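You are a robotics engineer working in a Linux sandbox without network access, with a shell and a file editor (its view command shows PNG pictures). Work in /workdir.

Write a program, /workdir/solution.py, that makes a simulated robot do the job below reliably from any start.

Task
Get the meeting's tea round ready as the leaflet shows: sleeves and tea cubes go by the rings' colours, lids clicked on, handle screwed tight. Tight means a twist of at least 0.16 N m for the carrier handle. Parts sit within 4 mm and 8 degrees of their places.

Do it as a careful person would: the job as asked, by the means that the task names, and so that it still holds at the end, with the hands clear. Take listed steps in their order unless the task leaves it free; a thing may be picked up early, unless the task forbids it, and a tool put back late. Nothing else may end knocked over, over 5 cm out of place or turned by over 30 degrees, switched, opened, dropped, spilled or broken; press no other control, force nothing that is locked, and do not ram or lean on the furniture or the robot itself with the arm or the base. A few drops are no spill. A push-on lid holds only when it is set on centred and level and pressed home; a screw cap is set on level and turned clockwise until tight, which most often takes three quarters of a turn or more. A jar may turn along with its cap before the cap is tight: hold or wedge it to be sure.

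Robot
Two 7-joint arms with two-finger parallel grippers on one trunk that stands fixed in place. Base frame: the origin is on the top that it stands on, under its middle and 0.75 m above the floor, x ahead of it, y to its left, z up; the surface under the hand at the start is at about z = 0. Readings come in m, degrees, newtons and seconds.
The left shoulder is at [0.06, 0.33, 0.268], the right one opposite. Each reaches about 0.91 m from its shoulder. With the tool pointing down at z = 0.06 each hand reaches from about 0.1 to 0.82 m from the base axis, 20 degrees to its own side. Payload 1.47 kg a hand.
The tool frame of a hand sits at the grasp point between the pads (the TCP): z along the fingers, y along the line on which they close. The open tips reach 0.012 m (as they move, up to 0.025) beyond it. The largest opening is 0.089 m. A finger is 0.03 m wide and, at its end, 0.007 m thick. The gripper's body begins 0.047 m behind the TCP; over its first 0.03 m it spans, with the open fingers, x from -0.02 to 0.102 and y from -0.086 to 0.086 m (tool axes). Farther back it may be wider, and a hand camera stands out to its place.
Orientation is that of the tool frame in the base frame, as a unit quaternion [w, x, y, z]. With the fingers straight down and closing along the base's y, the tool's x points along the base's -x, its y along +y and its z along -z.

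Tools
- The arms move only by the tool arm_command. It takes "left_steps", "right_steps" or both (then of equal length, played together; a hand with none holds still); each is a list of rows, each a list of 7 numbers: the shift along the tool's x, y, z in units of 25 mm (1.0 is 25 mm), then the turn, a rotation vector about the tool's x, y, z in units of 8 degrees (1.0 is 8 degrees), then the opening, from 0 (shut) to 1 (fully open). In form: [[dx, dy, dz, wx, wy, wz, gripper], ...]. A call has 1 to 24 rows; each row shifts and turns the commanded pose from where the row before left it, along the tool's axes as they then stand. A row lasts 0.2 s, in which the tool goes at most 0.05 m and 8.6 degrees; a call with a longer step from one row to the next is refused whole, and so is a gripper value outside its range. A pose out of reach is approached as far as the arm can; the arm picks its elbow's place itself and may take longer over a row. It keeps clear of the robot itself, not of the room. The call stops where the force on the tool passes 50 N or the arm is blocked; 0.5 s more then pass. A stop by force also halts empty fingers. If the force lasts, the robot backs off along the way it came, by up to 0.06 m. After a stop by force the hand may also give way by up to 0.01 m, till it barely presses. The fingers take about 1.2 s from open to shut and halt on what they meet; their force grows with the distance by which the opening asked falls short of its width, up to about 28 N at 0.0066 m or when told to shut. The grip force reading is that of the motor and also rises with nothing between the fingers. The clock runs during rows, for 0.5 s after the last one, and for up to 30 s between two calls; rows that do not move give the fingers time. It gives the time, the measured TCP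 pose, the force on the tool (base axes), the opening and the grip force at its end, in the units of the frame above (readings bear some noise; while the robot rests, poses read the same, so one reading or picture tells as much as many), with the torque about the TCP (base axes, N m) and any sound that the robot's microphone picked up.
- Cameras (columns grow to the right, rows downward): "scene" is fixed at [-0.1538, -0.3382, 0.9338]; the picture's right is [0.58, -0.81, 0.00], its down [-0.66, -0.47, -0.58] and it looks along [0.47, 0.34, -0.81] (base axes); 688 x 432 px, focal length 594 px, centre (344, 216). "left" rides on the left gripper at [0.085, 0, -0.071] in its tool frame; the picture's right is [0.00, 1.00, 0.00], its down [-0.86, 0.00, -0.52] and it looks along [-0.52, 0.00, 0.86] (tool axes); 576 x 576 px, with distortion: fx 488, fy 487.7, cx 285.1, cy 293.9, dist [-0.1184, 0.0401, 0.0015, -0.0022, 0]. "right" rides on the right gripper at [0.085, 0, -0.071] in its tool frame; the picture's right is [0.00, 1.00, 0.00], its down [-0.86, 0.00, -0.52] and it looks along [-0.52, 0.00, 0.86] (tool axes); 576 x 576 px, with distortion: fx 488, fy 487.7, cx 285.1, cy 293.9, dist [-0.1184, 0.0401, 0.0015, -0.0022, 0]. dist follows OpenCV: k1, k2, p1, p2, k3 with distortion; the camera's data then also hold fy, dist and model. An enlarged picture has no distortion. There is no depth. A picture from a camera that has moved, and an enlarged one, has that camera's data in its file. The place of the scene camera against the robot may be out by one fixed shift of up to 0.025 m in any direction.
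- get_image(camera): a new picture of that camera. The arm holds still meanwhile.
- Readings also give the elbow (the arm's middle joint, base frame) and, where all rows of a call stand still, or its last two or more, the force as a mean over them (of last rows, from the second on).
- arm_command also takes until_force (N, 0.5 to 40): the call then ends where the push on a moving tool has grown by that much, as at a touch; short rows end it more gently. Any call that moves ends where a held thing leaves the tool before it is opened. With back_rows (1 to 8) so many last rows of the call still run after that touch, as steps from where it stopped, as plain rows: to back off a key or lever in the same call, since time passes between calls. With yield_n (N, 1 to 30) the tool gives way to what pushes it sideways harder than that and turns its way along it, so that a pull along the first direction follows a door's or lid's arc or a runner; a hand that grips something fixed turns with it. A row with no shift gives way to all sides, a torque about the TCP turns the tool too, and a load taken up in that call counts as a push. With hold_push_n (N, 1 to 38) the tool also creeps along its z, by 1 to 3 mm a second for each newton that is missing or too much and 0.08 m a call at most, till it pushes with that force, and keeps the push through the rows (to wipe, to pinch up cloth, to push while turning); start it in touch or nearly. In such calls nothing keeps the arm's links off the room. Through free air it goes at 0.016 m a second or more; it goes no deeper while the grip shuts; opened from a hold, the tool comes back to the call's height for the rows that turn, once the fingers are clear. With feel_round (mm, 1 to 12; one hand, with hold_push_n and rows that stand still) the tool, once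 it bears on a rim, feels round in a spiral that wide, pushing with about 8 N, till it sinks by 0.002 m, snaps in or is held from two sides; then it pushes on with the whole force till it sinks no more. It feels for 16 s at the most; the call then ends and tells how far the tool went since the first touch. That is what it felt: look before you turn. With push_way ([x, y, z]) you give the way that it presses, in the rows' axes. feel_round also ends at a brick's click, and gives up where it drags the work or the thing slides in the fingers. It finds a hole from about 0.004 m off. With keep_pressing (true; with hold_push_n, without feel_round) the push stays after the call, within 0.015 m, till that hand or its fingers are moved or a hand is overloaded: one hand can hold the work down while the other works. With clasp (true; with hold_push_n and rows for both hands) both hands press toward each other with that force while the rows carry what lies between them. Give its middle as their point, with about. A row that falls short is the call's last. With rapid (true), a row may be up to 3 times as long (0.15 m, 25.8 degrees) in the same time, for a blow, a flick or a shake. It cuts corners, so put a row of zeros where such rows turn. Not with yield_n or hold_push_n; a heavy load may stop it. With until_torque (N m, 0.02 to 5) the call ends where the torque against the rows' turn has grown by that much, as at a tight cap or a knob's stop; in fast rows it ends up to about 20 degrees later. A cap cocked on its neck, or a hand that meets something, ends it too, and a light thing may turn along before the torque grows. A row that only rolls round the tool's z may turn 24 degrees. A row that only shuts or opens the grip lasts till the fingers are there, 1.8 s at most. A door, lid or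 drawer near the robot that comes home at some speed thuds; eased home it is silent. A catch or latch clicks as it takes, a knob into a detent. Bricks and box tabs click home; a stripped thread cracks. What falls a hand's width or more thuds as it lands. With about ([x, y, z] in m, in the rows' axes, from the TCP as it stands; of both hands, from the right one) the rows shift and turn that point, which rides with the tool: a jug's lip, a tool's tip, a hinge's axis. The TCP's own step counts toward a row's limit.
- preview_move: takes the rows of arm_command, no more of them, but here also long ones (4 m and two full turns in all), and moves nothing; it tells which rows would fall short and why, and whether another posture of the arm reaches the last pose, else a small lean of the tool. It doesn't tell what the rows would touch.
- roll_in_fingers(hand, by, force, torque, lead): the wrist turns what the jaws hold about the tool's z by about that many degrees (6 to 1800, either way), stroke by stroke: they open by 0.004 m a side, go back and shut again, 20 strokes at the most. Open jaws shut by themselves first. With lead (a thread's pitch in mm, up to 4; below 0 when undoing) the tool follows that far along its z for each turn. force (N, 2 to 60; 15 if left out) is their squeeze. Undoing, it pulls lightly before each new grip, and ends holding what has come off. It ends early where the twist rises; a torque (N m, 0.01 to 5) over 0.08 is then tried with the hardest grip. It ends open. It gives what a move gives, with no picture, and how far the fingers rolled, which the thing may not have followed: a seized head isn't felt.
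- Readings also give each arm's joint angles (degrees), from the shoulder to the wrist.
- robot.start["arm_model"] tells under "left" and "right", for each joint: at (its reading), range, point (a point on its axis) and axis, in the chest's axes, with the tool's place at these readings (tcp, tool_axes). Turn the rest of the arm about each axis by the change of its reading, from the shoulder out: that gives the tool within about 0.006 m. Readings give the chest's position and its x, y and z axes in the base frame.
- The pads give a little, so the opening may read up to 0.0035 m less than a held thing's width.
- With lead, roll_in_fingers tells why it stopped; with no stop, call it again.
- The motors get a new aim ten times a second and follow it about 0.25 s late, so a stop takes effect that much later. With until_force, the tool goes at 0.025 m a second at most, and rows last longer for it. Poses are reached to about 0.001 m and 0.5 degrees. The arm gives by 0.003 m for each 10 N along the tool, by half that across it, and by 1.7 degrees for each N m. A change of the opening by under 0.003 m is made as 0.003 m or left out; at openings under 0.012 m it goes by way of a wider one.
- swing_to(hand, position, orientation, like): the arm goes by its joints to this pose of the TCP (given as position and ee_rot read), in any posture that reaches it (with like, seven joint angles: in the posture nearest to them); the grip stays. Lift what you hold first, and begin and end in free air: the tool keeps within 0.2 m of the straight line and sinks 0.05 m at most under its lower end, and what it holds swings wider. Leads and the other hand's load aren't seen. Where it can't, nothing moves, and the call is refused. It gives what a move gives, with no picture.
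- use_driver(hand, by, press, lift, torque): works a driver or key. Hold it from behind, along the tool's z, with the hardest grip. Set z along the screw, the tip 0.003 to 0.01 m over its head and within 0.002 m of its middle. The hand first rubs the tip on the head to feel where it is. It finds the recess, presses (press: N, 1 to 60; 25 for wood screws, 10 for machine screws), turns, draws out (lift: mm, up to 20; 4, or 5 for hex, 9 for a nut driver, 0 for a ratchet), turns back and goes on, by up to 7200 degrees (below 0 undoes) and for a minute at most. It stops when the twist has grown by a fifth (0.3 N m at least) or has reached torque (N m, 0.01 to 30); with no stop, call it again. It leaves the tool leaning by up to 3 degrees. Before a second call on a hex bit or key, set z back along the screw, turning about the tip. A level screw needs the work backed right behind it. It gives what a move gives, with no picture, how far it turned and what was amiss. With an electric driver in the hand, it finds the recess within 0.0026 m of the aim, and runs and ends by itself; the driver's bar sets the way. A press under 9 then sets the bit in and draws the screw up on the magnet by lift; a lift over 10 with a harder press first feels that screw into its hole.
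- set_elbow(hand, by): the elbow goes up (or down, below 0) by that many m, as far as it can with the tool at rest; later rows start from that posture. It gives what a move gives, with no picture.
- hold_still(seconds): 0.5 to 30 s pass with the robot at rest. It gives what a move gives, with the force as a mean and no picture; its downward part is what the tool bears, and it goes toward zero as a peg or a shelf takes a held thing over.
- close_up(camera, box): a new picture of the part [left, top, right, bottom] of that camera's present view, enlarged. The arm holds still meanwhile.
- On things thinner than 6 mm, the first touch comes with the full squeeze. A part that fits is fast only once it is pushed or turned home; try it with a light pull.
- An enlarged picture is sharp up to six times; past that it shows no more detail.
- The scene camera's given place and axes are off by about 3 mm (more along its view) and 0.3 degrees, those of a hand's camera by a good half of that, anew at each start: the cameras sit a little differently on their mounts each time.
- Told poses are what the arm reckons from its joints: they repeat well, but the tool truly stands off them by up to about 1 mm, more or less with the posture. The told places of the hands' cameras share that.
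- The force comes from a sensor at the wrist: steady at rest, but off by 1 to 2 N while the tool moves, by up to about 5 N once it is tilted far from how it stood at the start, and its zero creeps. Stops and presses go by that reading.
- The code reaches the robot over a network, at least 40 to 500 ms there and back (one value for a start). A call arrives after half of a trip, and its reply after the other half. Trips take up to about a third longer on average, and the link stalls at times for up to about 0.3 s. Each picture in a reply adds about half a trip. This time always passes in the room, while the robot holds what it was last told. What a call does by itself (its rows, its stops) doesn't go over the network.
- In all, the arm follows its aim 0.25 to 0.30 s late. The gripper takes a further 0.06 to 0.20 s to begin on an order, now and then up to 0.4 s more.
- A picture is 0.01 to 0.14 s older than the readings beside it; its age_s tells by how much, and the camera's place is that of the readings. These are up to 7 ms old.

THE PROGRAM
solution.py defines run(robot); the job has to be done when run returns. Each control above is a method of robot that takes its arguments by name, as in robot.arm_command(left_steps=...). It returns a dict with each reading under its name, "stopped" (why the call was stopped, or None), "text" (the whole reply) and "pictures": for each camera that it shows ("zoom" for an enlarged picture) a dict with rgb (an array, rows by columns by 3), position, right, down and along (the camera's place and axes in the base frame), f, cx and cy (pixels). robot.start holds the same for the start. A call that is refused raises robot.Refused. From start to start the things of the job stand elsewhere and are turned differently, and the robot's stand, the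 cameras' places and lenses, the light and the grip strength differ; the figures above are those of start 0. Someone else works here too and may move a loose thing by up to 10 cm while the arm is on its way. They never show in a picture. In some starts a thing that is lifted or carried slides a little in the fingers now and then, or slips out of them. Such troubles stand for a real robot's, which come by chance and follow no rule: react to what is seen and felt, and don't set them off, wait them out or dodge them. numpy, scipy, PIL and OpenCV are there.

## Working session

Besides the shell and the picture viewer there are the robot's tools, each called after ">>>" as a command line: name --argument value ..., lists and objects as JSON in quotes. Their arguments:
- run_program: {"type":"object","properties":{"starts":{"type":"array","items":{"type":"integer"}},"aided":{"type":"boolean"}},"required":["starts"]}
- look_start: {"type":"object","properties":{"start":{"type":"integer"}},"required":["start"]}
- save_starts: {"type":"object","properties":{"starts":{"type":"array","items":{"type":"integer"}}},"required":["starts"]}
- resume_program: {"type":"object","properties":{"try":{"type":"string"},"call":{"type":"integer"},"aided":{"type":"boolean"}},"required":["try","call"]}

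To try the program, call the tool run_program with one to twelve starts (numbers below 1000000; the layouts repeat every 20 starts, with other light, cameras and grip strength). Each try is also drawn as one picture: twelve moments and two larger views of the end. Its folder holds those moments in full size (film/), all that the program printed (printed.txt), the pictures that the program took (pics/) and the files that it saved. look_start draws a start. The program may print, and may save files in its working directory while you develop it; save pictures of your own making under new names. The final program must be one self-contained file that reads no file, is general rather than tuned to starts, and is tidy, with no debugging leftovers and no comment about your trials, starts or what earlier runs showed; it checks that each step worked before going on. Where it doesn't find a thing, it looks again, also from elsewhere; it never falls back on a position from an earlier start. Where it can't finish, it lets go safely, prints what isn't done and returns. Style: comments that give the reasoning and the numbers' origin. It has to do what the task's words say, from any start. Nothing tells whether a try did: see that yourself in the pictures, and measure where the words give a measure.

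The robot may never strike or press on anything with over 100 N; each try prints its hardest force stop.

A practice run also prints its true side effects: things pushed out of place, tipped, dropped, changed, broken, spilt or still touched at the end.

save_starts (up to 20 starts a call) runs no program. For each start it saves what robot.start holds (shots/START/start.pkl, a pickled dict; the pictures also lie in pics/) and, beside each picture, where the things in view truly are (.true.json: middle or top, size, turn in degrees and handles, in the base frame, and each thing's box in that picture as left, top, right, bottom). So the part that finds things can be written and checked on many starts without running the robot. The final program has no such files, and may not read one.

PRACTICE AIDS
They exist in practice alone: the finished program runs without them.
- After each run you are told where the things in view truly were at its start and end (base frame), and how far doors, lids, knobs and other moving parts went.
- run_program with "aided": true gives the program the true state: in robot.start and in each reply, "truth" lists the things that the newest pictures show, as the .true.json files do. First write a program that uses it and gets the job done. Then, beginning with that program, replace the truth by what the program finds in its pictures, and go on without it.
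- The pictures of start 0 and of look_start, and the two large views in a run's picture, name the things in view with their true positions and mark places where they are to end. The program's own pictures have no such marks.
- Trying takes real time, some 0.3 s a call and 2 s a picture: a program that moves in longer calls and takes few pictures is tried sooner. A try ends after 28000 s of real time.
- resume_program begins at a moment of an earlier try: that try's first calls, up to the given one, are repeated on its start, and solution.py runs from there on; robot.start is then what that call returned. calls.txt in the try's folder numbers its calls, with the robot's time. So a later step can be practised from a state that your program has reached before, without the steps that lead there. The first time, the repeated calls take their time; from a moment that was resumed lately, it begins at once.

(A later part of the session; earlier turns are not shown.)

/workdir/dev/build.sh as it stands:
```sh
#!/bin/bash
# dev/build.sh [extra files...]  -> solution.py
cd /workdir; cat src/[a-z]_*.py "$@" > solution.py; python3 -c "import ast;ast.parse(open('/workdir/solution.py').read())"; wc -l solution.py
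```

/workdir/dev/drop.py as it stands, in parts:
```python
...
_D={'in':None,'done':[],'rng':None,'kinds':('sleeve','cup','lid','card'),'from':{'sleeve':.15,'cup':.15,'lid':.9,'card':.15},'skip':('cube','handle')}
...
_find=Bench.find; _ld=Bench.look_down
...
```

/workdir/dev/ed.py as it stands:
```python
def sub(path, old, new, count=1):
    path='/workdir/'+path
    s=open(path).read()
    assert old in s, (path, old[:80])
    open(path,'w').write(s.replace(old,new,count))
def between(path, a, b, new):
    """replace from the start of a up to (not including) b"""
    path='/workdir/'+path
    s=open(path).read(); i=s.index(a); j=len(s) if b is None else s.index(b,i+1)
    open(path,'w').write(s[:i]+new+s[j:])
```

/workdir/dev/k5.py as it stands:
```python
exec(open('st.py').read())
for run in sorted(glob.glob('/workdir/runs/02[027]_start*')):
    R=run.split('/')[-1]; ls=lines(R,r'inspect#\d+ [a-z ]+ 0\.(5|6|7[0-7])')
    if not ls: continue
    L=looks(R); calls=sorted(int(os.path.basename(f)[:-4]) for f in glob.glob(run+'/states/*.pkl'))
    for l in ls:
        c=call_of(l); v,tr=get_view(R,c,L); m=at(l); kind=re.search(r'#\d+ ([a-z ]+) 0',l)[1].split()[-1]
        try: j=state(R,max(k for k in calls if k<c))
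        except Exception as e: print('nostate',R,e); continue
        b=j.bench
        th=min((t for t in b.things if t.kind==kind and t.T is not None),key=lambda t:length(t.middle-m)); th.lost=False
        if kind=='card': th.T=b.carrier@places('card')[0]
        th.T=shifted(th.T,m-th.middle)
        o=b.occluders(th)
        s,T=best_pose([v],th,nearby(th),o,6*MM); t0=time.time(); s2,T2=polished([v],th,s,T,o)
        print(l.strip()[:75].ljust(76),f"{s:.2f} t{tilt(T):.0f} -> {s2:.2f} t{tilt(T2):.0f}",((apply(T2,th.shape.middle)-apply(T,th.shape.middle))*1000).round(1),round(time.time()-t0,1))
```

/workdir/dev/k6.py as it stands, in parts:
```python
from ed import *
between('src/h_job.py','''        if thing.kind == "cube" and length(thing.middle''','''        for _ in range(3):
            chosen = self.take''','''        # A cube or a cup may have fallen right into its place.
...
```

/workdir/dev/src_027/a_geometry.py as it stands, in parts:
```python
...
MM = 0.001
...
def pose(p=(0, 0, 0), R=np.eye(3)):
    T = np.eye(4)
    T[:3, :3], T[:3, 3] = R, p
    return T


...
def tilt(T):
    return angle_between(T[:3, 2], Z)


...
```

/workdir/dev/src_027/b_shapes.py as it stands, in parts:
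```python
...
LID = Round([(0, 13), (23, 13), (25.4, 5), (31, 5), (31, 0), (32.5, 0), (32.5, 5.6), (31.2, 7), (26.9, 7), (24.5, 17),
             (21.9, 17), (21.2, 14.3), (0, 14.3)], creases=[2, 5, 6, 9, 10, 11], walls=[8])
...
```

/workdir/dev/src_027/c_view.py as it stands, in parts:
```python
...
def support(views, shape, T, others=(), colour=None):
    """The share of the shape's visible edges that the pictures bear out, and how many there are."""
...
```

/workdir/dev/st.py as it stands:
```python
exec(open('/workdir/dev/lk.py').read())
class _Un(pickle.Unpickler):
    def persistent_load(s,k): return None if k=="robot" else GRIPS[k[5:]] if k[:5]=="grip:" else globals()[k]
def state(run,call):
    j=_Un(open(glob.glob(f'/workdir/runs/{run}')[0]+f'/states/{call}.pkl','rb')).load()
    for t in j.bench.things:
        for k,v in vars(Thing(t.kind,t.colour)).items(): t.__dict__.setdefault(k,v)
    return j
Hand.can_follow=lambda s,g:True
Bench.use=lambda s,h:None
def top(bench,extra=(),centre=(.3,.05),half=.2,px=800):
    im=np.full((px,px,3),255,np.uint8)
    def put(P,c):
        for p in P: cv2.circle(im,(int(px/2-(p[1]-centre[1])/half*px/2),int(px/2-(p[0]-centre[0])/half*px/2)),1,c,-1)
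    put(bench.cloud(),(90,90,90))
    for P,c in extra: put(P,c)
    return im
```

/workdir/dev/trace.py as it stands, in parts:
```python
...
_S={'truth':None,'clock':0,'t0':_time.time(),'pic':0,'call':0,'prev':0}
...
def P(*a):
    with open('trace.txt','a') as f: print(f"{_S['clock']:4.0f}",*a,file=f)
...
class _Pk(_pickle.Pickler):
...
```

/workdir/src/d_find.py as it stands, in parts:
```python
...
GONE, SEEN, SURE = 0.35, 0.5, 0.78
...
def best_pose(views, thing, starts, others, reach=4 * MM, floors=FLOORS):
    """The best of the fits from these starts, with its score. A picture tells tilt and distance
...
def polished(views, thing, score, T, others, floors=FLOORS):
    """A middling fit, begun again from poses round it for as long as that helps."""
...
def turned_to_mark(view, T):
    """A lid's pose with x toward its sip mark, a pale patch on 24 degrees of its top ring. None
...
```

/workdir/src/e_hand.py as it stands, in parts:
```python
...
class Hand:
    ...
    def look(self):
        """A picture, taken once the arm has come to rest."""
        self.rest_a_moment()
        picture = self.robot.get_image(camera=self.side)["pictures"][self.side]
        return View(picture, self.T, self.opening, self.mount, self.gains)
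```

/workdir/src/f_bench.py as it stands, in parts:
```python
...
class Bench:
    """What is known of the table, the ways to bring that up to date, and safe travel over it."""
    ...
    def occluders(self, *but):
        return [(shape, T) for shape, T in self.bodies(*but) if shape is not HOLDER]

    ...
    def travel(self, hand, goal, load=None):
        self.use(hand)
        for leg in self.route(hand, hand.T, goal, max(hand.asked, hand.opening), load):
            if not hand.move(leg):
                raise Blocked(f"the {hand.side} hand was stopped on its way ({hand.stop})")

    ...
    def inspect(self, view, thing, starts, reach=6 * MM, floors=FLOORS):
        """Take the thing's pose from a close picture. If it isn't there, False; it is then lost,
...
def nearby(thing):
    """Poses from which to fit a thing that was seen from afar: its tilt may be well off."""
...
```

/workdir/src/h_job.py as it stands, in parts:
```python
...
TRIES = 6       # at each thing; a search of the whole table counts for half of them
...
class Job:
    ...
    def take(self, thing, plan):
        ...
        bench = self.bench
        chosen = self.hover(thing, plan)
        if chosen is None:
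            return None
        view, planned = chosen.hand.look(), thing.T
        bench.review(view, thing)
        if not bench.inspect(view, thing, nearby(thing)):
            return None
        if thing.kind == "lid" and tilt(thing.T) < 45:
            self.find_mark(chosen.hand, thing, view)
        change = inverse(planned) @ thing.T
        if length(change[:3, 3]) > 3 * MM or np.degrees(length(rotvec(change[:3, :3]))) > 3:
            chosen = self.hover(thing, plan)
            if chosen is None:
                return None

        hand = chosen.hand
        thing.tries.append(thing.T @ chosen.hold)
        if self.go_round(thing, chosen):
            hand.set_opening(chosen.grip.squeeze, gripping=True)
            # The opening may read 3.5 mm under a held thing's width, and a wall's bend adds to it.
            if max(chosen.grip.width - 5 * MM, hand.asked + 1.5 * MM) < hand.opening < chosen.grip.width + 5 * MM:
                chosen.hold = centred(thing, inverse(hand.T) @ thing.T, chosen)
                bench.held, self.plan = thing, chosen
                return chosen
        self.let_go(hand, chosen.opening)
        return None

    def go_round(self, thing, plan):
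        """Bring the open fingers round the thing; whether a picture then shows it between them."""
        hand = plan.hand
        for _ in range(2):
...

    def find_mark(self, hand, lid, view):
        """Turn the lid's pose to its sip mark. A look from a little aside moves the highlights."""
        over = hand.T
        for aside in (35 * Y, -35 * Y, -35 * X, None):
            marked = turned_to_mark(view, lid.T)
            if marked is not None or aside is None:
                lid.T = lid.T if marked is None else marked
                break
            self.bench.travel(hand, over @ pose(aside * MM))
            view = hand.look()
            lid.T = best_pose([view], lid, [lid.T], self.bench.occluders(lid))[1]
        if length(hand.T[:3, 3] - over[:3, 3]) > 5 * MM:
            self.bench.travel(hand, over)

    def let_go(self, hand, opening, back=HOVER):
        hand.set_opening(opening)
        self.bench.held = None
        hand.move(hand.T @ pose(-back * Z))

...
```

```bash
cd /workdir/dev; sed -i "s/        b=j.bench$/        b=j.bench\n        for t in b.things: t.__dict__.pop('outline',None)/" k5.py; python3 k5.py
```

```text
281   inspect#174 cup 0.74 @[467,364,38] t0 err[1.5,-0.3,0.4] tt0            0.87 t0 -> 0.87 t0 [0. 0. 0.] 0.0
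317   inspect#199 cup 0.73 @[258,-325,38] t0 err[-0.3,-0.3,0.1] tt0          0.84 t0 -> 0.84 t0 [0. 0. 0.] 0.0
316   inspect#199 cup 0.77 @[350,304,37] t0 err[0.2,-0.4,-0.7] tt0           0.92 t0 -> 0.92 t0 [0. 0. 0.] 0.0
356   inspect#225 cup 0.76 @[207,-326,37] t0 err[0.4,0.3,-0.5] tt0           0.84 t0 -> 0.84 t0 [0. 0. 0.] 0.0
389   inspect#248 cup 0.76 @[453,-254,38] t0 err[0.8,0.6,0.2] tt0            0.86 t0 -> 0.86 t0 [0. 0. 0.] 0.0
868   inspect#597 handle 0.74 @[414,329,23] t89                              0.94 t89 -> 0.94 t89 [0. 0. 0.] 0.0
277   inspect#147 cup 0.66 @[194,335,38] t0 err[-0.3,0.1,0.3] tt0            0.84 t0 -> 0.84 t0 [0. 0. 0.] 0.0
361   inspect#195 cup 0.58 @[202,-332,38] t0 err[0.3,0.0,0.4] tt0            0.88 t0 -> 0.88 t0 [0. 0. 0.] 0.0
426   inspect#233 cup 0.64 @[402,-255,38] t0 err[0.1,0.1,0.2] tt0            0.90 t0 -> 0.90 t0 [0. 0. 0.] 0.0
363   inspect#216 cup 0.71 @[256,-340,38] t0 err[-0.3,0.3,0.1] tt0           0.83 t0 -> 0.83 t0 [0. 0. 0.] 0.0
239   inspect#150 cup 0.57 @[178,436,35] t16 err[0.6,1.5,0.1] tt16           0.86 t16 -> 0.86 t16 [0. 0. 0.] 0.0
327   inspect#217 cup 0.76 @[358,-106,38] t0 err[1.5,-0.6,0.2] tt0           0.88 t0 -> 0.88 t0 [0. 0. 0.] 0.0
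279   inspect#150 cup 0.57 @[271,360,38] t0 err[-0.4,0.3,-0.0] tt0           0.86 t0 -> 0.86 t0 [0. 0. 0.] 0.0
861   inspect#503 handle 0.50 @[164,47,9] t96 LOST                           0.51 t89 -> 0.60 t80 [-0.9  2.  -1.5] 0.9
866   inspect#507 handle 0.68 @[170,52,22] t88                               0.69 t88 -> 0.91 t89 [-2.8 -0.   0.5] 0.4
871   inspect#510 handle 0.73 @[169,52,21] t89                               0.96 t89 -> 0.96 t89 [0. 0. 0.] 0.0
895   inspect#525 handle 0.52 @[227,-161,35] t101                            0.40 t95 -> 0.40 t95 [0. 0. 0.] 0.5
914   inspect#535 handle 0.50 @[227,-162,32] t99 LOST                        0.92 t89 -> 0.92 t89 [0. 0. 0.] 0.0
231   inspect#152 cup 0.56 @[181,-202,36] t22 err[-0.5,-0.5,-0.3] tt22       0.84 t22 -> 0.84 t22 [0. 0. 0.] 0.0
260   inspect#175 cup 0.71 @[341,-321,38] t0 err[-0.5,-0.1,-0.0] tt0         0.89 t0 -> 0.89 t0 [0. 0. 0.] 0.0
290   inspect#198 cup 0.70 @[222,276,38] t0 err[-1.0,-0.2,0.1] tt0           0.79 t0 -> 0.79 t0 [0. 0. 0.] 0.0
278   inspect#176 cup 0.77 @[452,305,38] t0 err[-0.4,0.1,0.1] tt0            0.92 t0 -> 0.92 t0 [0. 0. 0.] 0.0
819   inspect#559 handle 0.77 @[270,-213,23] t89                             0.97 t89 -> 0.97 t89 [0. 0. 0.] 0.0
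708   inspect#513 card 0.76 @[284,98,59] t7 err[1.3,-0.6,0.0] tt4 yaw-3      1.00 t4 -> 1.00 t4 [0. 0. 0.] 0.0
851   inspect#544 handle 0.65 @[239,30,23] t89                               0.94 t89 -> 0.94 t89 [0. 0. 0.] 0.0
1066   inspect#451 lid 0.59 @[513,420,16] t0 err[0.3,1.2,1.5] tt11 yaw-145   0.97 t10 -> 0.97 t10 [0. 0. 0.] 0.0
1077   inspect#456 lid 0.69 @[512,420,14] t6 err[-0.8,1.4,-1.3] tt11 yaw-59  0.99 t11 -> 0.99 t11 [0. 0. 0.] 0.0
```

```bash
cd /workdir/dev; cat > /tmp/e3.py <<'EOF'
import sys; sys.path.insert(0,'/workdir/dev')
from ed import *
sub('src/h_job.py','''        if thing.kind == "lid" and tilt(thing.T) < 45:
            self.find_mark(chosen.hand, thing, view)
''','''        unmarked = thing.kind == "lid" and tilt(thing.T) < 45 and not self.find_mark(chosen.hand, thing, view)
        if unmarked and thing.failures < TRIES // 2:
            thing.tries.append(chosen.hand.T)       # the next try comes from another side
            return None
''')
sub('src/h_job.py','''        self.let_go(hand, chosen.opening)
        return None

    def go_round''','''        self.let_go(hand, chosen.opening)
        if not thing.lost:
            bench.inspect(hand.look(), thing, nearby(thing))    # it may have been moved meanwhile
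        return None

    def go_round''')
between('src/h_job.py','    def find_mark(','    def let_go(','''    def find_mark(self, hand, lid, view):
        """Turn the lid's pose to its sip mark; whether that was made out. It takes a close fit to
        tell the mark from a highlight, and a look from a little aside moves the highlights."""
        over, others = hand.T, self.bench.occluders(lid)
        for aside in (None, 35 * Y, -35 * Y, -35 * X):
            if aside is not None:
                self.bench.travel(hand, over @ pose(aside * MM))
                view = hand.look()
                lid.T = polished([view], lid, *best_pose([view], lid, [lid.T], others), others)[1]
            marked = turned_to_mark(view, lid.T) if support([view], LID, lid.T, others)[0] > SURE else None
            if marked is not None:
                lid.T = marked
                break
        if aside is not None:
            self.bench.travel(hand, over)
        return marked is not None

''')
EOF
python3 /tmp/e3.py; cd ..; awk 'length>120 {print FILENAME":"FNR": "$0}' src/*.py; grep -h -E "inspect#[0-9]+ lid" runs/02[2347]_*/trace.txt | awk '{print $4}' | sort | uniq -c | head -30 | tr '\n' ' '; cat dev/d1.py
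```

```text
      1 0.05       1 0.10       1 0.17       1 0.18       1 0.20       1 0.23       1 0.32       1 0.34       1 0.35       1 0.40       1 0.41       1 0.44       1 0.45       2 0.49       1 0.50       1 0.53       1 0.57       1 0.59       1 0.62       1 0.64       1 0.65       2 0.66       2 0.68       1 0.69       1 0.70       1 0.74       1 0.75       1 0.79       1 0.83       1 0.84 from v import *
M=pickle.load(open('/workdir/dev/mounts.pkl','rb'))
NAME={'sleeve':'sleeve','cup':'small tea cup','cube':'cube','lid':'lid','card':'card','handle':'handle'}
def world(s):
    S=survey(s); C=find_carrier(S['left'][0][3]); err=np.round((C-true_carrier(s))[:3,3]*1000),round(heading(C[:3,0]),1)
    vs=[]
    for h in S:
        g=white_balance(S[h][1],C)
        for v in S[h][0]+S[h][1]: v.adjust(M[s,h],g)
        vs+=S[h][0]
    C=true_carrier(s); others=[(CARRIER,C)]; things=[]
    for kind,colour,n in [('cup',None,4)]+[('sleeve',c,1) for c in RING_COLOURS]+[('card','orange',1),('handle',None,1)]+[('cube',c,1) for c in RING_COLOURS]+[('lid',None,4)]:
        cloud=np.vstack([apply(T,sh.skin) for sh,T in others])
        def allowed(p):
            l=apply(inverse(C),p); return p[0]>0.03 and l[0]<0.14 and abs(l[1])<0.56 and np.hypot(*(cloud-p)[:,:2].T).min()>{'lid':.02,'cup':.015,'sleeve':.015}.get(kind,.004)
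        f=search(vs,Thing(kind,colour),others,allowed)
        for i,(sc,T) in enumerate(f):
            t=Thing(kind,colour); t.T=T; t.score=sc; t.extra=i>=n; things.append(t)
            if i<n: others.append((t.shape,T))
        if len(f)<n: print('   MISSING',kind,colour,len(f))
    return vs,things,err,[ring_colour(S['left'][1],C,w)[0] for w in CARRIER.WELLS]
if __name__=='__main__':
  for s in map(int,sys.argv[1:]) if sys.argv[1:] else SURV:
    t0=time.time(); vs,things,err,rc=world(s); o=[]
    for t in things:
        c=[(length(np.array(u['centre'])-t.middle),u) for u in truth(s) if NAME[t.kind] in u['name'] and (t.colour not in RING_COLOURS or t.colour in u['name'])]
        d,u=min(c,key=lambda a:a[0]) if c else (9,None)
        ti=tilt(t.T)
        bad=t.extra or d>0.003 or t.score<0.62 or abs(ti-u['tilt']%90)>5
        if bad: o.append(f"{'X' if t.extra else ''}{t.name} {t.score:.2f} "+(f"d{d*1000:.1f} t{ti:.0f}/{u['tilt']}" if d<.02 else f"@{np.round(t.middle*1000).astype(int).tolist()} t{ti:.0f}"))
    print(s,'%.0fs'%(time.time()-t0),*err,''.join(rc),'|',' | '.join(o),flush=True)
```

```bash
cd /workdir; cat dev/drop.py; cat dev/ds.py; grep -h "left the tool" runs/02[027]_*/trace.txt | cut -c1-120 | wc -l; for f in runs/02[027]_*/trace.txt; do grep -B8 "left the tool" $f | grep -E "take |left the tool" | cut -c1-110 | sed "s|^|${f:5:12} |"; done
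```

```text
# ---- dev: forced drops (not part of the solution)
_D={'in':None,'done':[],'rng':None,'kinds':('sleeve','cup','lid','card'),'from':{'sleeve':.15,'cup':.15,'lid':.9,'card':.15},'skip':('cube','handle')}
_cmd=Hand.command
def _command(h,poses,**o):
    k=_D['in']
    if k is None or not h.gripping: return _cmd(h,poses,**o)
    if len(poses)<=k: _D['in']-=len(poses); return _cmd(h,poses,**o)
    _D['in']=None
    poses=(poses+3*[poses[-1]])[:min(k+3,24)]
    rows=h.rows(poses)
    for r in rows[k:]: r[6]=min(1,(h.opening+.008)/FULL_OPENING)
    h.note(h.robot.arm_command(**{f'{h.side}_steps':rows}))
    P('DROP',_D['name'],'at',np.round(h.T[:3,3]*1000).astype(int).tolist()); h.gripping=False
    h.note(h.robot.hold_still(seconds=1)); raise Slipped
Hand.command=_command
_carry=Job.carry
def _carry2(j,t,plan,goal):
    if _D['rng'] is None: _D['rng']=np.random.default_rng(int(j.robot.start['left_position'][0]*1e5+j.bench.hands[0].mount[0,3]*1e7))
    h=plan.hand
    if t.kind in _D['kinds'] and t not in _D['done'] and length(apply(inverse(j.bench.carrier),goal[:3,3])[:2])<.11:
        _D['done'].append(t); _D['name']=t.name
        legs=j.bench.route(h,h.T,goal@plan.hold,h.opening,plan.load(t))
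        n=sum(len(h.way(a,b)) for a,b in zip([h.T]+legs,legs))
        _D['in']=max(1,int(n*_D['rng'].uniform(_D['from'][t.kind],1)))
    try: return _carry(j,t,plan,goal)
    finally: _D['in']=None
Job.carry=_carry2
_step=Job.step
def _step2(j,things):
    _S['job']=j
    if things[0].kind in _D['skip']: return
    try: _step(j,things)
    except Unfinished as e: P('GAVE UP',e)
Job.step=_step2
_find=Bench.find; _ld=Bench.look_down
def _find2(b,t):
    _os.makedirs('states',exist_ok=True)
    with open(f"states/f{_S['call']}.pkl",'wb') as f: _Pk(f).dump(_S['job'])
    P('find',t.name,f"state f{_S['call']}"); _D['left']=4
    try: r=_find(b,t)
    finally: _D.pop('left')
    if not r: t.failures=TRIES
    return r
def _ld2(b,*a):
    if 'left' in _D:
        _D['left']-=1
        if _D['left']<0: return None
    return _ld(b,*a)
Bench.find=_find2; Bench.look_down=_ld2
TRIES=4
# compact account of what followed each drop
import sys,glob,re
for run in sorted(sum((glob.glob(f'/workdir/runs/{a}*') for a in sys.argv[1:]),[])):
    print('==',run.split('/')[-1]); on=False; out=''
    for l in open(run+'/trace.txt'):
        t=l[5:].strip()
        if t.startswith('DROP') or 'left the tool' in t:
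            if out: print(out)
            out=t if t.startswith('DROP') else 'SLIP'; on=True; continue
        if 'Error' in t or 'END' in t: print(out); out=''; print(t[:150])
        if not on: continue
        if t.startswith('find'): out+=' |'+t.split()[-1]
        elif t.startswith('search'):
            m=re.match(r"search#(\d+) cpu(\d+) found \[(.*)\] missing",t); f=re.sub(r"[a-z' ]*@|'| yaw-?\d+",'',m[3])
            out+=f" S{m[1]}/{m[2]}s:{f or '-'}"
        elif t.startswith('plan'): out+=' P:'+('none' if 'NONE' in t else re.search(r'lean(\S+)',t)[1])
        elif t.startswith('inspect'):
            m=re.match(r'inspect#(\d+) [a-z ]+ ([\d.]+) @(\S+) (t\d+)',t)
            if 'LOST' in t or float(m[2])<.7: out+=f" I{m[1]}={m[2]}{m[3]}{m[4]}"
        elif 'take FAILED' in t: out+=' X'
        elif t.startswith('=>'):
            out+=' '+t
            if ' OK' in t: print(out); out=''; on=False
        elif t.startswith('GAVE') or t.startswith('REF') or 'blocked' in t: out+=' '+t[:50]
    if out: print(out)
10
020_start30/  701 take handle call 503 real1308
020_start30/  713    #513  | the held thing left the tool [224.9, 94.6, 231.7] w 0.0 F [0.1, -0.2, 0.4] M 0.02
022_start52/  477 take yellow cube call 324 real716
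022_start52/  495    #336  | the held thing left the tool [310.3, 167.2, 133.5] w 18.5 F [-0.2, 0.3, -0.1] M 0.0
022_start53/  528 take lid call 380 real848
022_start53/  546    #393  | the held thing left the tool [483.0, 397.9, 122.0] w 46.1 F [0.6, -0.8, -0.3] M 0.0
022_start57/  679 take card call 466 real1025
022_start57/  692    #477  | the held thing left the tool [171.5, 97.2, 118.8] w 0.0 F [-0.1, 0.1, -0.4] M 0.01
022_start57/  777 take handle call 533 real1170
022_start57/  790    #543  | the held thing left the tool [219.8, -210.8, 231.7] w 0.0 F [0.1, -0.4, 0.0] M 0.01
027_start140  584 take lid call 375 real862
027_start140  605    #388  | the held thing left the tool [340.1, 231.3, 122.6] w 45.1 F [-0.3, 0.1, 0.0] M 0.0
027_start84/  723 take lid call 413 real1029
027_start84/  748    #427  | the held thing left the tool [339.3, 172.1, 121.8] w 45.2 F [0.3, -0.8, 0.1] M 0.0
027_start92/  259 take cup call 161 real429
027_start92/  274    #171  | the held thing left the tool [316.3, 108.5, 148.4] w 0.0 F [0.5, -0.4, -0.2] M 0.01
027_start92/  846 take card call 558 real1317
027_start92/  858    #567  | the held thing left the tool [220.8, 100.5, 118.0] w 0.0 F [0.1, 0.4, 0.1] M 0.0
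027_start92/  904 take handle call 604 real1397
027_start92/  917    #614  | the held thing left the tool [224.4, -4.7, 232.2] w 0.0 F [0.6, -0.1, -0.4] M 0.02
```

```bash
cd /workdir; cp dev/drop.py dev/drop_024.py; python3 - <<'EOF'
s=open('dev/drop.py').read()
s=s.replace("'kinds':('sleeve','cup','lid','card'),'from':{'sleeve':.15,'cup':.15,'lid':.9,'card':.15},'skip':('cube','handle')}","'kinds':('red cube','green cube','card','handle'),'skip':()}")
s=s.replace("if t.kind in _D['kinds'] and","if t.name in _D['kinds'] and")
s=s.replace("uniform(_D['from'][t.kind],1)","uniform(.25,.8)")
i=s.index("_find=Bench.find")
s=s[:i]+'''_find=Bench.find
def _find2(b,t):
    _os.makedirs('states',exist_ok=True)
    with open(f"states/f{_S['call']}.pkl",'wb') as f: _Pk(f).dump(_S['job'])
    P('find',t.name,f"state f{_S['call']}")
    return _find(b,t)
Bench.find=_find2
'''
open('dev/drop.py','w').write(s)
EOF
dev/build.sh dev/trace.py dev/drop.py; rm -rf runs/01[2-4]_*/film
```

```text
2163 solution.py
```

>>> run_program --starts '[107,101,103,105,109,113,116,118]' --aided true

```text
start 107: the program ran to its end; ended at 1096 s after 656 calls; force stops 0; side effects: none; picture: runs/028_start107/film.png
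truly, at the start (base frame, m): green cup sleeve middle [0.361, 0.237, 0.022], turned -59.0 degrees; small tea cup middle [0.452, 0.305, 0.038], turned -90.0 degrees; red cup sleeve middle [0.452, -0.11, 0.022], turned -90.0 degrees; red tea cube middle [0.286, 0.243, 0.02], turned 139.0 degrees; yellow cup sleeve middle [0.362, -0.165, 0.022], turned 106.0 degrees; small tea cup middle [0.178, 0.365, 0.035], turned -98.0 degrees; yellow tea cube middle [0.262, 0.351, 0.02], turned -143.0 degrees; blue cup sleeve middle [0.452, 0.21, 0.022], turned -90.0 degrees; small tea cup middle [0.18, -0.12, 0.036], turned 105.0 degrees; blue tea cube middle [0.272, -0.154, 0.02], turned 163.0 degrees; room card middle [0.222, 0.1, 0.031], turned -90.0 degrees; cup lid middle [0.513, 0.419, 0.015], turned -122.0 degrees; cup lid middle [0.509, -0.358, 0.013], turned -160.0 degrees; cup lid middle [0.357, 0.4, 0.017], turned -90.0 degrees; carrier handle middle [0.225, -0.005, 0.072], turned -90.0 degrees; cup carrier middle [0.376, 0.05, 0.029], turned -90.0 degrees
truly, at the end (base frame, m): red tea cube middle [0.333, 0.163, 0.02], turned 119.0 degrees; yellow cup sleeve middle [0.335, 0.098, 0.044], turned 122.0 degrees; blue cup sleeve middle [0.335, 0.002, 0.044], turned -121.0 degrees; room card middle [0.281, 0.05, 0.059], turned -90.0 degrees; cup lid middle [0.431, 0.098, 0.078], turned -90.0 degrees; cup lid middle [0.335, 0.098, 0.078], turned -89.0 degrees; cup lid middle [0.335, 0.003, 0.078], turned -93.0 degrees; carrier handle middle [0.242, 0.083, 0.023], turned 170.0 degrees; wireless charging pad middle [0.36, -0.575, 0.005], turned -90.0 degrees; mobile phone middle [0.35, -0.715, 0.004], turned -6.0 degrees; tea towel middle [0.446, 0.765, 0.003],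 its own corners [[0.319, 0.865, 0.001], [0.319, 0.859, 0.003], [0.327, 0.86, 0.004], [0.33, 0.863, 0.007]], 26% lying open
Not in place: handle, red cube.

start 101: the program ran to its end; ended at 1915 s after 968 calls; force stops 0; side effects: none; picture: runs/028_start101/film.png
truly, at the start (base frame, m): green cup sleeve middle [0.357, 0.26, 0.022], turned -90.0 degrees; small tea cup middle [0.452, 0.355, 0.038], turned -90.0 degrees; green tea cube middle [0.265, -0.193, 0.02], turned -13.0 degrees; red cup sleeve middle [0.452, -0.06, 0.022], turned -90.0 degrees; small tea cup middle [0.501, -0.161, 0.038], turned -171.0 degrees; red tea cube middle [0.243, 0.244, 0.02], turned -178.0 degrees; yellow cup sleeve middle [0.357, -0.06, 0.022], turned -90.0 degrees; small tea cup middle [0.356, 0.364, 0.038], turned -90.0 degrees; yellow tea cube middle [0.271, 0.4, 0.02], turned -19.0 degrees; blue cup sleeve middle [0.452, 0.26, 0.022], turned -90.0 degrees; small tea cup middle [0.357, -0.155, 0.038], turned -90.0 degrees; blue tea cube middle [0.243, -0.016, 0.02], turned 75.0 degrees; room card middle [0.222, 0.15, 0.031], turned -90.0 degrees; cup lid middle [0.484, 0.454, 0.017], turned -21.0 degrees; cup lid middle [0.508, -0.254, 0.015], turned 107.0 degrees; cup lid middle [0.316, 0.481, 0.017], turned -22.0 degrees
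truly, at the end (base frame, m): green cup sleeve middle [0.431, 0.148, 0.044], turned -58.0 degrees; red cup sleeve middle [0.431, 0.052, 0.044], turned -60.0 degrees; yellow cup sleeve middle [0.335, 0.148, 0.044], turned -88.0 degrees; blue cup sleeve middle [0.335, 0.053, 0.044], turned -135.0 degrees; room card middle [0.25, 0.105, 0.016], turned -93.0 degrees; cup lid middle [0.431, 0.148, 0.078], turned -92.0 degrees; cup lid middle [0.431, 0.052, 0.078], turned -89.0 degrees; cup lid middle [0.336, 0.148, 0.078], turned -92.0 degrees; cup lid middle [0.335, 0.053, 0.078], turned -90.0 degrees; carrier handle middle [0.382, 0.1, 0.1], turned -77.0 degrees; wireless charging pad middle [0.36, -0.525, 0.005], turned -90.0 degrees; mobile phone middle [0.35, -0.665, 0.004], turned -6.0 degrees; charging pad cord middle [0.501, -0.607, 0.002]; tea towel middle [0.446, 0.815, 0.003], its own corners [[0.319, 0.915, 0.001], [0.319, 0.909, 0.003], [0.327, 0.91, 0.004], [0.33, 0.913, 0.007]], 26% lying open
Not in place: card, red cube, yellow cube.

start 103: the program ran to its end; ended at 2447 s after 1150 calls; force stops 0; side effects: none; picture: runs/028_start103/film.png
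truly, at the start (base frame, m): green cup sleeve middle [0.338, 0.167, 0.022], turned 100.0 degrees; small tea cup middle [0.35, 0.304, 0.038], turned -94.0 degrees; green tea cube middle [0.193, -0.225, 0.02], turned 13.0 degrees; red cup sleeve middle [0.428, -0.152, 0.022], turned 147.0 degrees; small tea cup middle [0.452, -0.255, 0.038], turned -90.0 degrees; red tea cube middle [0.198, 0.149, 0.02], turned -96.0 degrees; yellow cup sleeve middle [0.316, -0.155, 0.022], turned 3.0 degrees; small tea cup middle [0.178, 0.231, 0.035], turned 169.0 degrees; yellow tea cube middle [0.257, 0.322, 0.02], turned 11.0 degrees; blue cup sleeve middle [0.452, 0.16, 0.022], turned -90.0 degrees; small tea cup middle [0.207, -0.326, 0.038], turned 30.0 degrees; blue tea cube middle [0.227, -0.14, 0.02], turned -88.0 degrees; room card middle [0.222, 0.05, 0.031], turned -90.0 degrees; cup lid middle [0.48, 0.407, 0.014], turned -139.0 degrees; cup lid middle [0.452, -0.35, 0.017], turned -90.0 degrees; cup lid middle [0.322, 0.402, 0.016], turned -72.0 degrees
truly, at the end (base frame, m): green cup sleeve middle [0.432, 0.049, 0.044], turned 83.0 degrees; red cup sleeve middle [0.431, -0.048, 0.044], turned 158.0 degrees; yellow cup sleeve middle [0.335, 0.048, 0.044], turned 19.0 degrees; blue cup sleeve middle [0.336, -0.048, 0.044], turned -119.0 degrees; room card middle [0.366, -0.199, 0.01], turned 70.0 degrees; cup lid middle [0.431, 0.049, 0.078], turned -90.0 degrees; cup lid middle [0.432, -0.048, 0.078], turned -93.0 degrees; cup lid middle [0.335, 0.048, 0.078], turned -89.0 degrees; cup lid middle [0.335, -0.048, 0.078], turned -92.0 degrees; carrier handle middle [0.383, 0.0, 0.1], turned -141.0 degrees; wireless charging pad middle [0.36, -0.625, 0.005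], turned -90.0 degrees; tea towel middle [0.446, 0.715, 0.003], its own corners [[0.32, 0.815, 0.001], [0.319, 0.809, 0.003], [0.327, 0.81, 0.004], [0.33, 0.813, 0.007]], 26% lying open; charging pad cord middle [0.5, -0.707, 0.002]
Not in place: card, green cube.

start 105: the program ran to its end; ended at 1332 s after 716 calls; force stops 0; side effects: none; picture: runs/028_start105/film.png
truly, at the start (base frame, m): green cup sleeve middle [0.357, 0.21, 0.022], turned -90.0 degrees; small tea cup middle [0.452, 0.305, 0.038], turned -90.0 degrees; green tea cube middle [0.236, -0.273, 0.02], turned -139.0 degrees; red cup sleeve middle [0.434, -0.121, 0.022], turned 97.0 degrees; small tea cup middle [0.452, -0.205, 0.038], turned -90.0 degrees; red tea cube middle [0.203, 0.244, 0.02], turned -38.0 degrees; yellow cup sleeve middle [0.357, -0.11, 0.022], turned -90.0 degrees; small tea cup middle [0.342, 0.303, 0.038], turned 79.0 degrees; yellow tea cube middle [0.231, 0.295, 0.02], turned -94.0 degrees; blue cup sleeve middle [0.452, 0.21, 0.022], turned -90.0 degrees; small tea cup middle [0.357, -0.205, 0.038], turned -90.0 degrees; blue tea cube middle [0.275, -0.073, 0.02], turned -87.0 degrees; room card middle [0.222, 0.1, 0.031], turned -90.0 degrees; cup lid middle [0.509, 0.406, 0.015], turned 95.0 degrees; cup lid middle [0.452, -0.3, 0.017], turned -90.0 degrees; cup lid middle [0.357, 0.4, 0.017], turned -90.0 degrees
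truly, at the end (base frame, m): green cup sleeve middle [0.431, 0.099, 0.044], turned -91.0 degrees; red cup sleeve middle [0.43, 0.002, 0.044], turned 112.0 degrees; red tea cube middle [0.39, 0.081, 0.048], turned -91.0 degrees; yellow cup sleeve middle [0.335, 0.098, 0.044], turned -81.0 degrees; room card middle [0.27, 0.071, 0.031], turned -90.0 degrees; cup lid middle [0.431, 0.098, 0.078], turned -89.0 degrees; cup lid middle [0.431, 0.003, 0.078], turned -89.0 degrees; cup lid middle [0.335, 0.098, 0.078], turned -90.0 degrees; cup lid middle [0.334, 0.003, 0.078], turned -90.0 degrees; carrier handle middle [0.382, 0.05, 0.1], turned -157.0 degrees; wireless charging pad middle [0.36, -0.575, 0.005], turned -90.0 degrees; mobile phone middle [0.35, -0.715, 0.004], turned -6.0 degrees; charging pad cord middle [0.5, -0.657, 0.002]; tea towel middle [0.446, 0.765, 0.003], its own corners [[0.32, 0.865, 0.001], [0.319, 0.859, 0.003], [0.327, 0.86, 0.004], [0.33, 0.863, 0.007]], 26% lying open; charging pad plug middle [0.519, -0.679, 0.01], turned 163.0 degrees
Not in place: card, red cube.

start 109: the program ran to its end; ended at 1412 s after 742 calls; force stops 0; side effects: none; picture: runs/028_start109/film.png
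truly, at the start (base frame, m): green cup sleeve middle [0.357, 0.21, 0.022], turned -90.0 degrees; small tea cup middle [0.452, 0.305, 0.038], turned -90.0 degrees; green tea cube middle [0.181, -0.191, 0.017], turned -133.0 degrees; red cup sleeve middle [0.452, -0.11, 0.022], turned -90.0 degrees; small tea cup middle [0.452, -0.205, 0.038], turned -90.0 degrees; red tea cube middle [0.166, 0.219, 0.012], turned 23.0 degrees; yellow cup sleeve middle [0.32, -0.154, 0.022], turned 114.0 degrees; small tea cup middle [0.357, 0.305, 0.038], turned -90.0 degrees; yellow tea cube middle [0.255, 0.251, 0.02], turned -154.0 degrees; blue cup sleeve middle [0.452, 0.21, 0.022], turned -90.0 degrees; small tea cup middle [0.256, -0.34, 0.038], turned 41.0 degrees; blue tea cube middle [0.244, -0.089, 0.02], turned -87.0 degrees; room card middle [0.222, 0.1, 0.031], turned -90.0 degrees; cup lid middle [0.469, 0.461, 0.015], turned -87.0 degrees; cup lid middle [0.488, -0.3, 0.017], turned -165.0 degrees; cup lid middle [0.357, 0.4, 0.017], turned -90.0 degrees
truly, at the end (base frame, m): green cup sleeve middle [0.431, 0.098, 0.044], turned -61.0 degrees; green tea cube middle [0.301, -0.062, 0.02], turned 180.0 degrees; red cup sleeve middle [0.431, 0.003, 0.044], turned -91.0 degrees; yellow cup sleeve middle [0.336, 0.098, 0.044], turned 139.0 degrees; blue cup sleeve middle [0.336, 0.003, 0.044], turned -135.0 degrees; room card middle [0.283, 0.05, 0.059], turned -90.0 degrees; cup lid middle [0.431, 0.098, 0.078], turned -90.0 degrees; cup lid middle [0.431, 0.003, 0.078], turned -92.0 degrees; cup lid middle [0.335, 0.098, 0.078], turned -90.0 degrees; cup lid middle [0.335, 0.003, 0.078], turned -90.0 degrees; carrier handle middle [0.383, 0.05, 0.1], turned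 -62.0 degrees; wireless charging pad middle [0.36, -0.575, 0.005], turned -90.0 degrees; mobile phone middle [0.35, -0.715, 0.004], turned -6.0 degrees; charging pad cord middle [0.5, -0.657, 0.002]; tea towel middle [0.446, 0.765, 0.003], its own corners [[0.32, 0.865, 0.001], [0.319, 0.859, 0.003], [0.327, 0.86, 0.004], [0.33, 0.863, 0.007]], 26% lying open; charging pad plug middle [0.519, -0.679, 0.01], turned 163.0 degrees
Not in place: green cube.

start 113: the program ran to its end; ended at 1337 s after 753 calls; force stops 0; side effects: none; picture: runs/028_start113/film.png
truly, at the start (base frame, m): green cup sleeve middle [0.357, 0.26, 0.022], turned -90.0 degrees; small tea cup middle [0.258, 0.449, 0.038], turned -85.0 degrees; green tea cube middle [0.264, -0.203, 0.02], turned -148.0 degrees; red cup sleeve middle [0.452, -0.06, 0.022], turned -90.0 degrees; small tea cup middle [0.452, -0.155, 0.038], turned -90.0 degrees; red tea cube middle [0.226, 0.22, 0.02], turned 121.0 degrees; yellow cup sleeve middle [0.351, -0.149, 0.022], turned -152.0 degrees; small tea cup middle [0.458, 0.366, 0.038], turned 6.0 degrees; yellow tea cube middle [0.22, 0.298, 0.02], turned -147.0 degrees; blue cup sleeve middle [0.452, 0.26, 0.022], turned -90.0 degrees; small tea cup middle [0.259, -0.284, 0.038], turned 18.0 degrees; blue tea cube middle [0.236, -0.128, 0.02], turned -68.0 degrees; room card middle [0.222, 0.15, 0.031], turned -90.0 degrees; cup lid middle [0.497, 0.474, 0.015], turned 143.0 degrees; cup lid middle [0.486, -0.276, 0.016], turned -155.0 degrees; cup lid middle [0.357, 0.45, 0.017], turned -90.0 degrees
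truly, at the end (base frame, m): green cup sleeve middle [0.431, 0.147, 0.044], turned -76.0 degrees; red cup sleeve middle [0.431, 0.051, 0.044], turned -45.0 degrees; yellow cup sleeve middle [0.335, 0.147, 0.044], turned 180.0 degrees; blue cup sleeve middle [0.335, 0.052, 0.044], turned -119.0 degrees; room card middle [0.283, 0.099, 0.059], turned -90.0 degrees; cup lid middle [0.431, 0.147, 0.078], turned -90.0 degrees; cup lid middle [0.431, 0.051, 0.078], turned -92.0 degrees; cup lid middle [0.335, 0.147, 0.078], turned -91.0 degrees; cup lid middle [0.335, 0.051, 0.078], turned -90.0 degrees; carrier handle middle [0.383, 0.099, 0.1], turned 152.0 degrees; wireless charging pad middle [0.36, -0.525, 0.005], turned -90.0 degrees; mobile phone middle [0.35, -0.665, 0.004], turned -6.0 degrees; charging pad cord middle [0.501, -0.607, 0.002]; charging pad plug middle [0.519, -0.629, 0.01], turned 163.0 degrees; tea towel middle [0.446, 0.815, 0.003], its own corners [[0.319, 0.915, 0.001], [0.319, 0.909, 0.003], [0.327, 0.91, 0.004], [0.33, 0.913, 0.007]], 26% lying open
Not in place: red cube.

start 116: the program ran to its end; ended at 1485 s after 714 calls; force stops 0; side effects: none; picture: runs/028_start116/film.png
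truly, at the start (base frame, m): green cup sleeve middle [0.357, 0.11, 0.022], turned -90.0 degrees; small tea cup middle [0.452, 0.205, 0.038], turned -90.0 degrees; green tea cube middle [0.217, -0.294, 0.02], turned 153.0 degrees; red cup sleeve middle [0.466, -0.261, 0.022], turned 90.0 degrees; small tea cup middle [0.341, -0.321, 0.038], turned 55.0 degrees; red tea cube middle [0.294, 0.104, 0.02], turned -79.0 degrees; yellow cup sleeve middle [0.372, -0.192, 0.022], turned 85.0 degrees; small tea cup middle [0.223, 0.276, 0.038], turned -26.0 degrees; yellow tea cube middle [0.222, 0.144, 0.02], turned 78.0 degrees; blue cup sleeve middle [0.438, 0.126, 0.022], turned -170.0 degrees; small tea cup middle [0.181, -0.202, 0.036], turned 82.0 degrees; blue tea cube middle [0.273, -0.249, 0.02], turned 60.0 degrees; room card middle [0.222, 0.0, 0.031], turned -90.0 degrees; cup lid middle [0.461, 0.353, 0.016], turned 63.0 degrees; cup lid middle [0.452, -0.4, 0.017], turned -90.0 degrees; cup lid middle [0.351, 0.36, 0.015], turned 169.0 degrees
truly, at the end (base frame, m): green cup sleeve middle [0.431, -0.004, 0.044], turned -106.0 degrees; small tea cup middle [0.431, -0.004, 0.044], turned -108.0 degrees; green tea cube middle [0.32, -0.159, 0.02], turned 179.0 degrees; red cup sleeve middle [0.43, -0.1, 0.044], turned 104.0 degrees; yellow cup sleeve middle [0.335, -0.003, 0.044], turned 98.0 degrees; small tea cup middle [0.335, -0.003, 0.044], turned -41.0 degrees; blue cup sleeve middle [0.334, -0.099, 0.044], turned -169.0 degrees; room card middle [0.282, -0.05, 0.059], turned -91.0 degrees; cup lid middle [0.431, -0.004, 0.078], turned -91.0 degrees; cup lid middle [0.43, -0.099, 0.078], turned -90.0 degrees; cup lid middle [0.335, -0.003, 0.078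], turned -92.0 degrees; cup lid middle [0.334, -0.098, 0.078], turned -89.0 degrees; carrier handle middle [0.382, -0.051, 0.1], turned 127.0 degrees; wireless charging pad middle [0.36, -0.675, 0.005], turned -90.0 degrees; tea towel middle [0.446, 0.665, 0.003], its own corners [[0.32, 0.765, 0.001], [0.319, 0.759, 0.003], [0.327, 0.76, 0.004], [0.33, 0.763, 0.007]], 26% lying open; charging pad cord middle [0.5, -0.757, 0.002]
Not in place: green cube.

start 118: the program crashed; ended at 1079 s after 668 calls; force stops 0; side effects: none; picture: runs/028_start118/film.png
truly, at the start (base frame, m): green cup sleeve middle [0.357, 0.31, 0.022], turned -90.0 degrees; small tea cup middle [0.452, 0.405, 0.038], turned -90.0 degrees; green tea cube middle [0.284, -0.149, 0.02], turned 51.0 degrees; red cup sleeve middle [0.452, -0.01, 0.022], turned -90.0 degrees; small tea cup middle [0.452, -0.105, 0.038], turned -90.0 degrees; red tea cube middle [0.203, 0.278, 0.02], turned -72.0 degrees; yellow cup sleeve middle [0.357, -0.01, 0.022], turned -90.0 degrees; yellow tea cube middle [0.214, 0.337, 0.02], turned 9.0 degrees; blue cup sleeve middle [0.452, 0.31, 0.022], turned -90.0 degrees; small tea cup middle [0.197, -0.047, 0.038], turned -108.0 degrees; blue tea cube middle [0.262, -0.01, 0.02], turned -90.0 degrees; room card middle [0.222, 0.2, 0.031], turned -90.0 degrees; cup lid middle [0.452, 0.5, 0.017], turned -90.0 degrees; cup lid middle [0.473, -0.211, 0.017], turned 55.0 degrees; cup lid middle [0.359, 0.539, 0.017], turned -64.0 degrees; cup lid middle [0.34, -0.255, 0.016], turned 167.0 degrees
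truly, at the end (base frame, m): green cup sleeve middle [0.431, 0.198, 0.044], turned -104.0 degrees; yellow cup sleeve middle [0.335, 0.198, 0.044], turned -75.0 degrees; blue cup sleeve middle [0.335, 0.103, 0.044], turned -120.0 degrees; room card middle [0.268, 0.157, 0.03], turned -90.0 degrees; cup lid middle [0.431, 0.198, 0.078], turned -89.0 degrees; cup lid middle [0.43, 0.103, 0.078], turned -91.0 degrees; cup lid middle [0.335, 0.198, 0.078], turned -90.0 degrees; cup lid middle [0.335, 0.103, 0.078], turned -94.0 degrees; carrier handle middle [0.185, 0.115, 0.02], turned 67.0 degrees; grey work board middle [0.347, 0.15, 0.01], turned -90.0 degrees; cup carrier middle [0.376, 0.15, 0.029], turned -90.0 degrees; mobile phone middle [0.35, -0.615, 0.004], turned -6.0 degrees; tea round leaflet middle [0.607, 0.15, 0.133], turned -90.0 degrees; wireless charging pad middle [0.36, -0.475, 0.005], turned -90.0 degrees; charging pad cord middle [0.501, -0.557, 0.002]; charging pad plug middle [0.519, -0.579, 0.01], turned 163.0 degrees
r
                              ~^^^^^^^^
  File "solution.py", line 2055, in g
    t=_time.process_time(); r=f(*a,**k); _S['cpu']=_time.process_time()-t; after(r,*a,**k); return r
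                              ~^^^^^^^^
  File "solution.py", line 1737, in take
    if self.go_round(thing, chosen):
       ~~~~~~~~~~~~~^^^^^^^^^^^^^^^
  File "solution.py", line 1756, in go_round
    if not (arrived and self.bench.inspect(hand.look(), thing, [thing.T], 3 * MM)):
                        ~~~~~~~~~~~~~~~~~~^^^^^^^^^^^^^^^^^^^^^^^^^^^^^^^^^^^^^^^
  File "solution.py", line 2055, in g
    t=_time.process_time(); r=f(*a,**k); _S['cpu']=_time.process_time()-t; after(r,*a,**k); return r
                              ~^^^^^^^^
  File "solution.py", line 1384, in inspect
    self.search([view])
    ~~~~~~~~~~~^^^^^^^^
  File "solution.py", line 2055, in g
    t=_time.process_time(); r=f(*a,**k); _S['cpu']=_time.process_time()-t; after(r,*a,**k); return r
                              ~^^^^^^^^
  File "solution.py", line 1321, in search
    for thing, (_, T) in zip(lost, found or search(views, lost[0], others, allowed)):
                                            ~~~~~~^^^^^^^^^^^^^^^^^^^^^^^^^^^^^^^^^
  File "solution.py", line 910, in search
    score, T = weighed(witnesses, starts, 4 * MM)
               ~~~~~~~^^^^^^^^^^^^^^^^^^^^^^^^^^^
  File "solution.py", line 897, in weighed
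    score, T = best_pose(views, thing, starts, others, reach)
               ~~~~~~~~~^^^^^^^^^^^^^^^^^^^^^^^^^^^^^^^^^^^^^
  File "solution.py", line 2055, in g
    t=_time.process_time(); r=f(*a,**k); _S['cpu']=_time.process_time()-t; after(r,*a,**k); return r
                              ~^^^^^^^^
  File "solution.py", line 853, in best_pose
    starts = sorted(starts, key=rough)[-12 if thing.fallen else -6:] if len(starts) > 30 else starts
             ~~~~~~^^^^^^^^^^^^^^^^^^^
  File "solution.py", line 841, in rough
    clear = np.hstack([match_edges(v, thing.outline(T), T, reach / v.pixel_size(T[:3, 3]), colour=thing.tint)[3]
                       ~~~~~~~~~~~^^^^^^^^^^^^^^^^^^^^^^^^^^^^^^^^^^^^^^^^^^^^^^^^^^^^^^^^^^^^^^^^^^^^^^^^^^^
  File "solution.py", line 410, in match_edges
    local, tangents = shape.edges(apply(inverse(T), view.eye))
                      ~~~~~~~~~~~^^^^^^^^^^^^^^^^^^^^^^^^^^^^^
  File "solution.py", line 196, in edges
    points, tangents = (np.vstack(p) for p in zip(*parts))
    ^^^^^^^^^^^^^^^^
ValueError: not enough values to unpack (expected 2, got 0)
```

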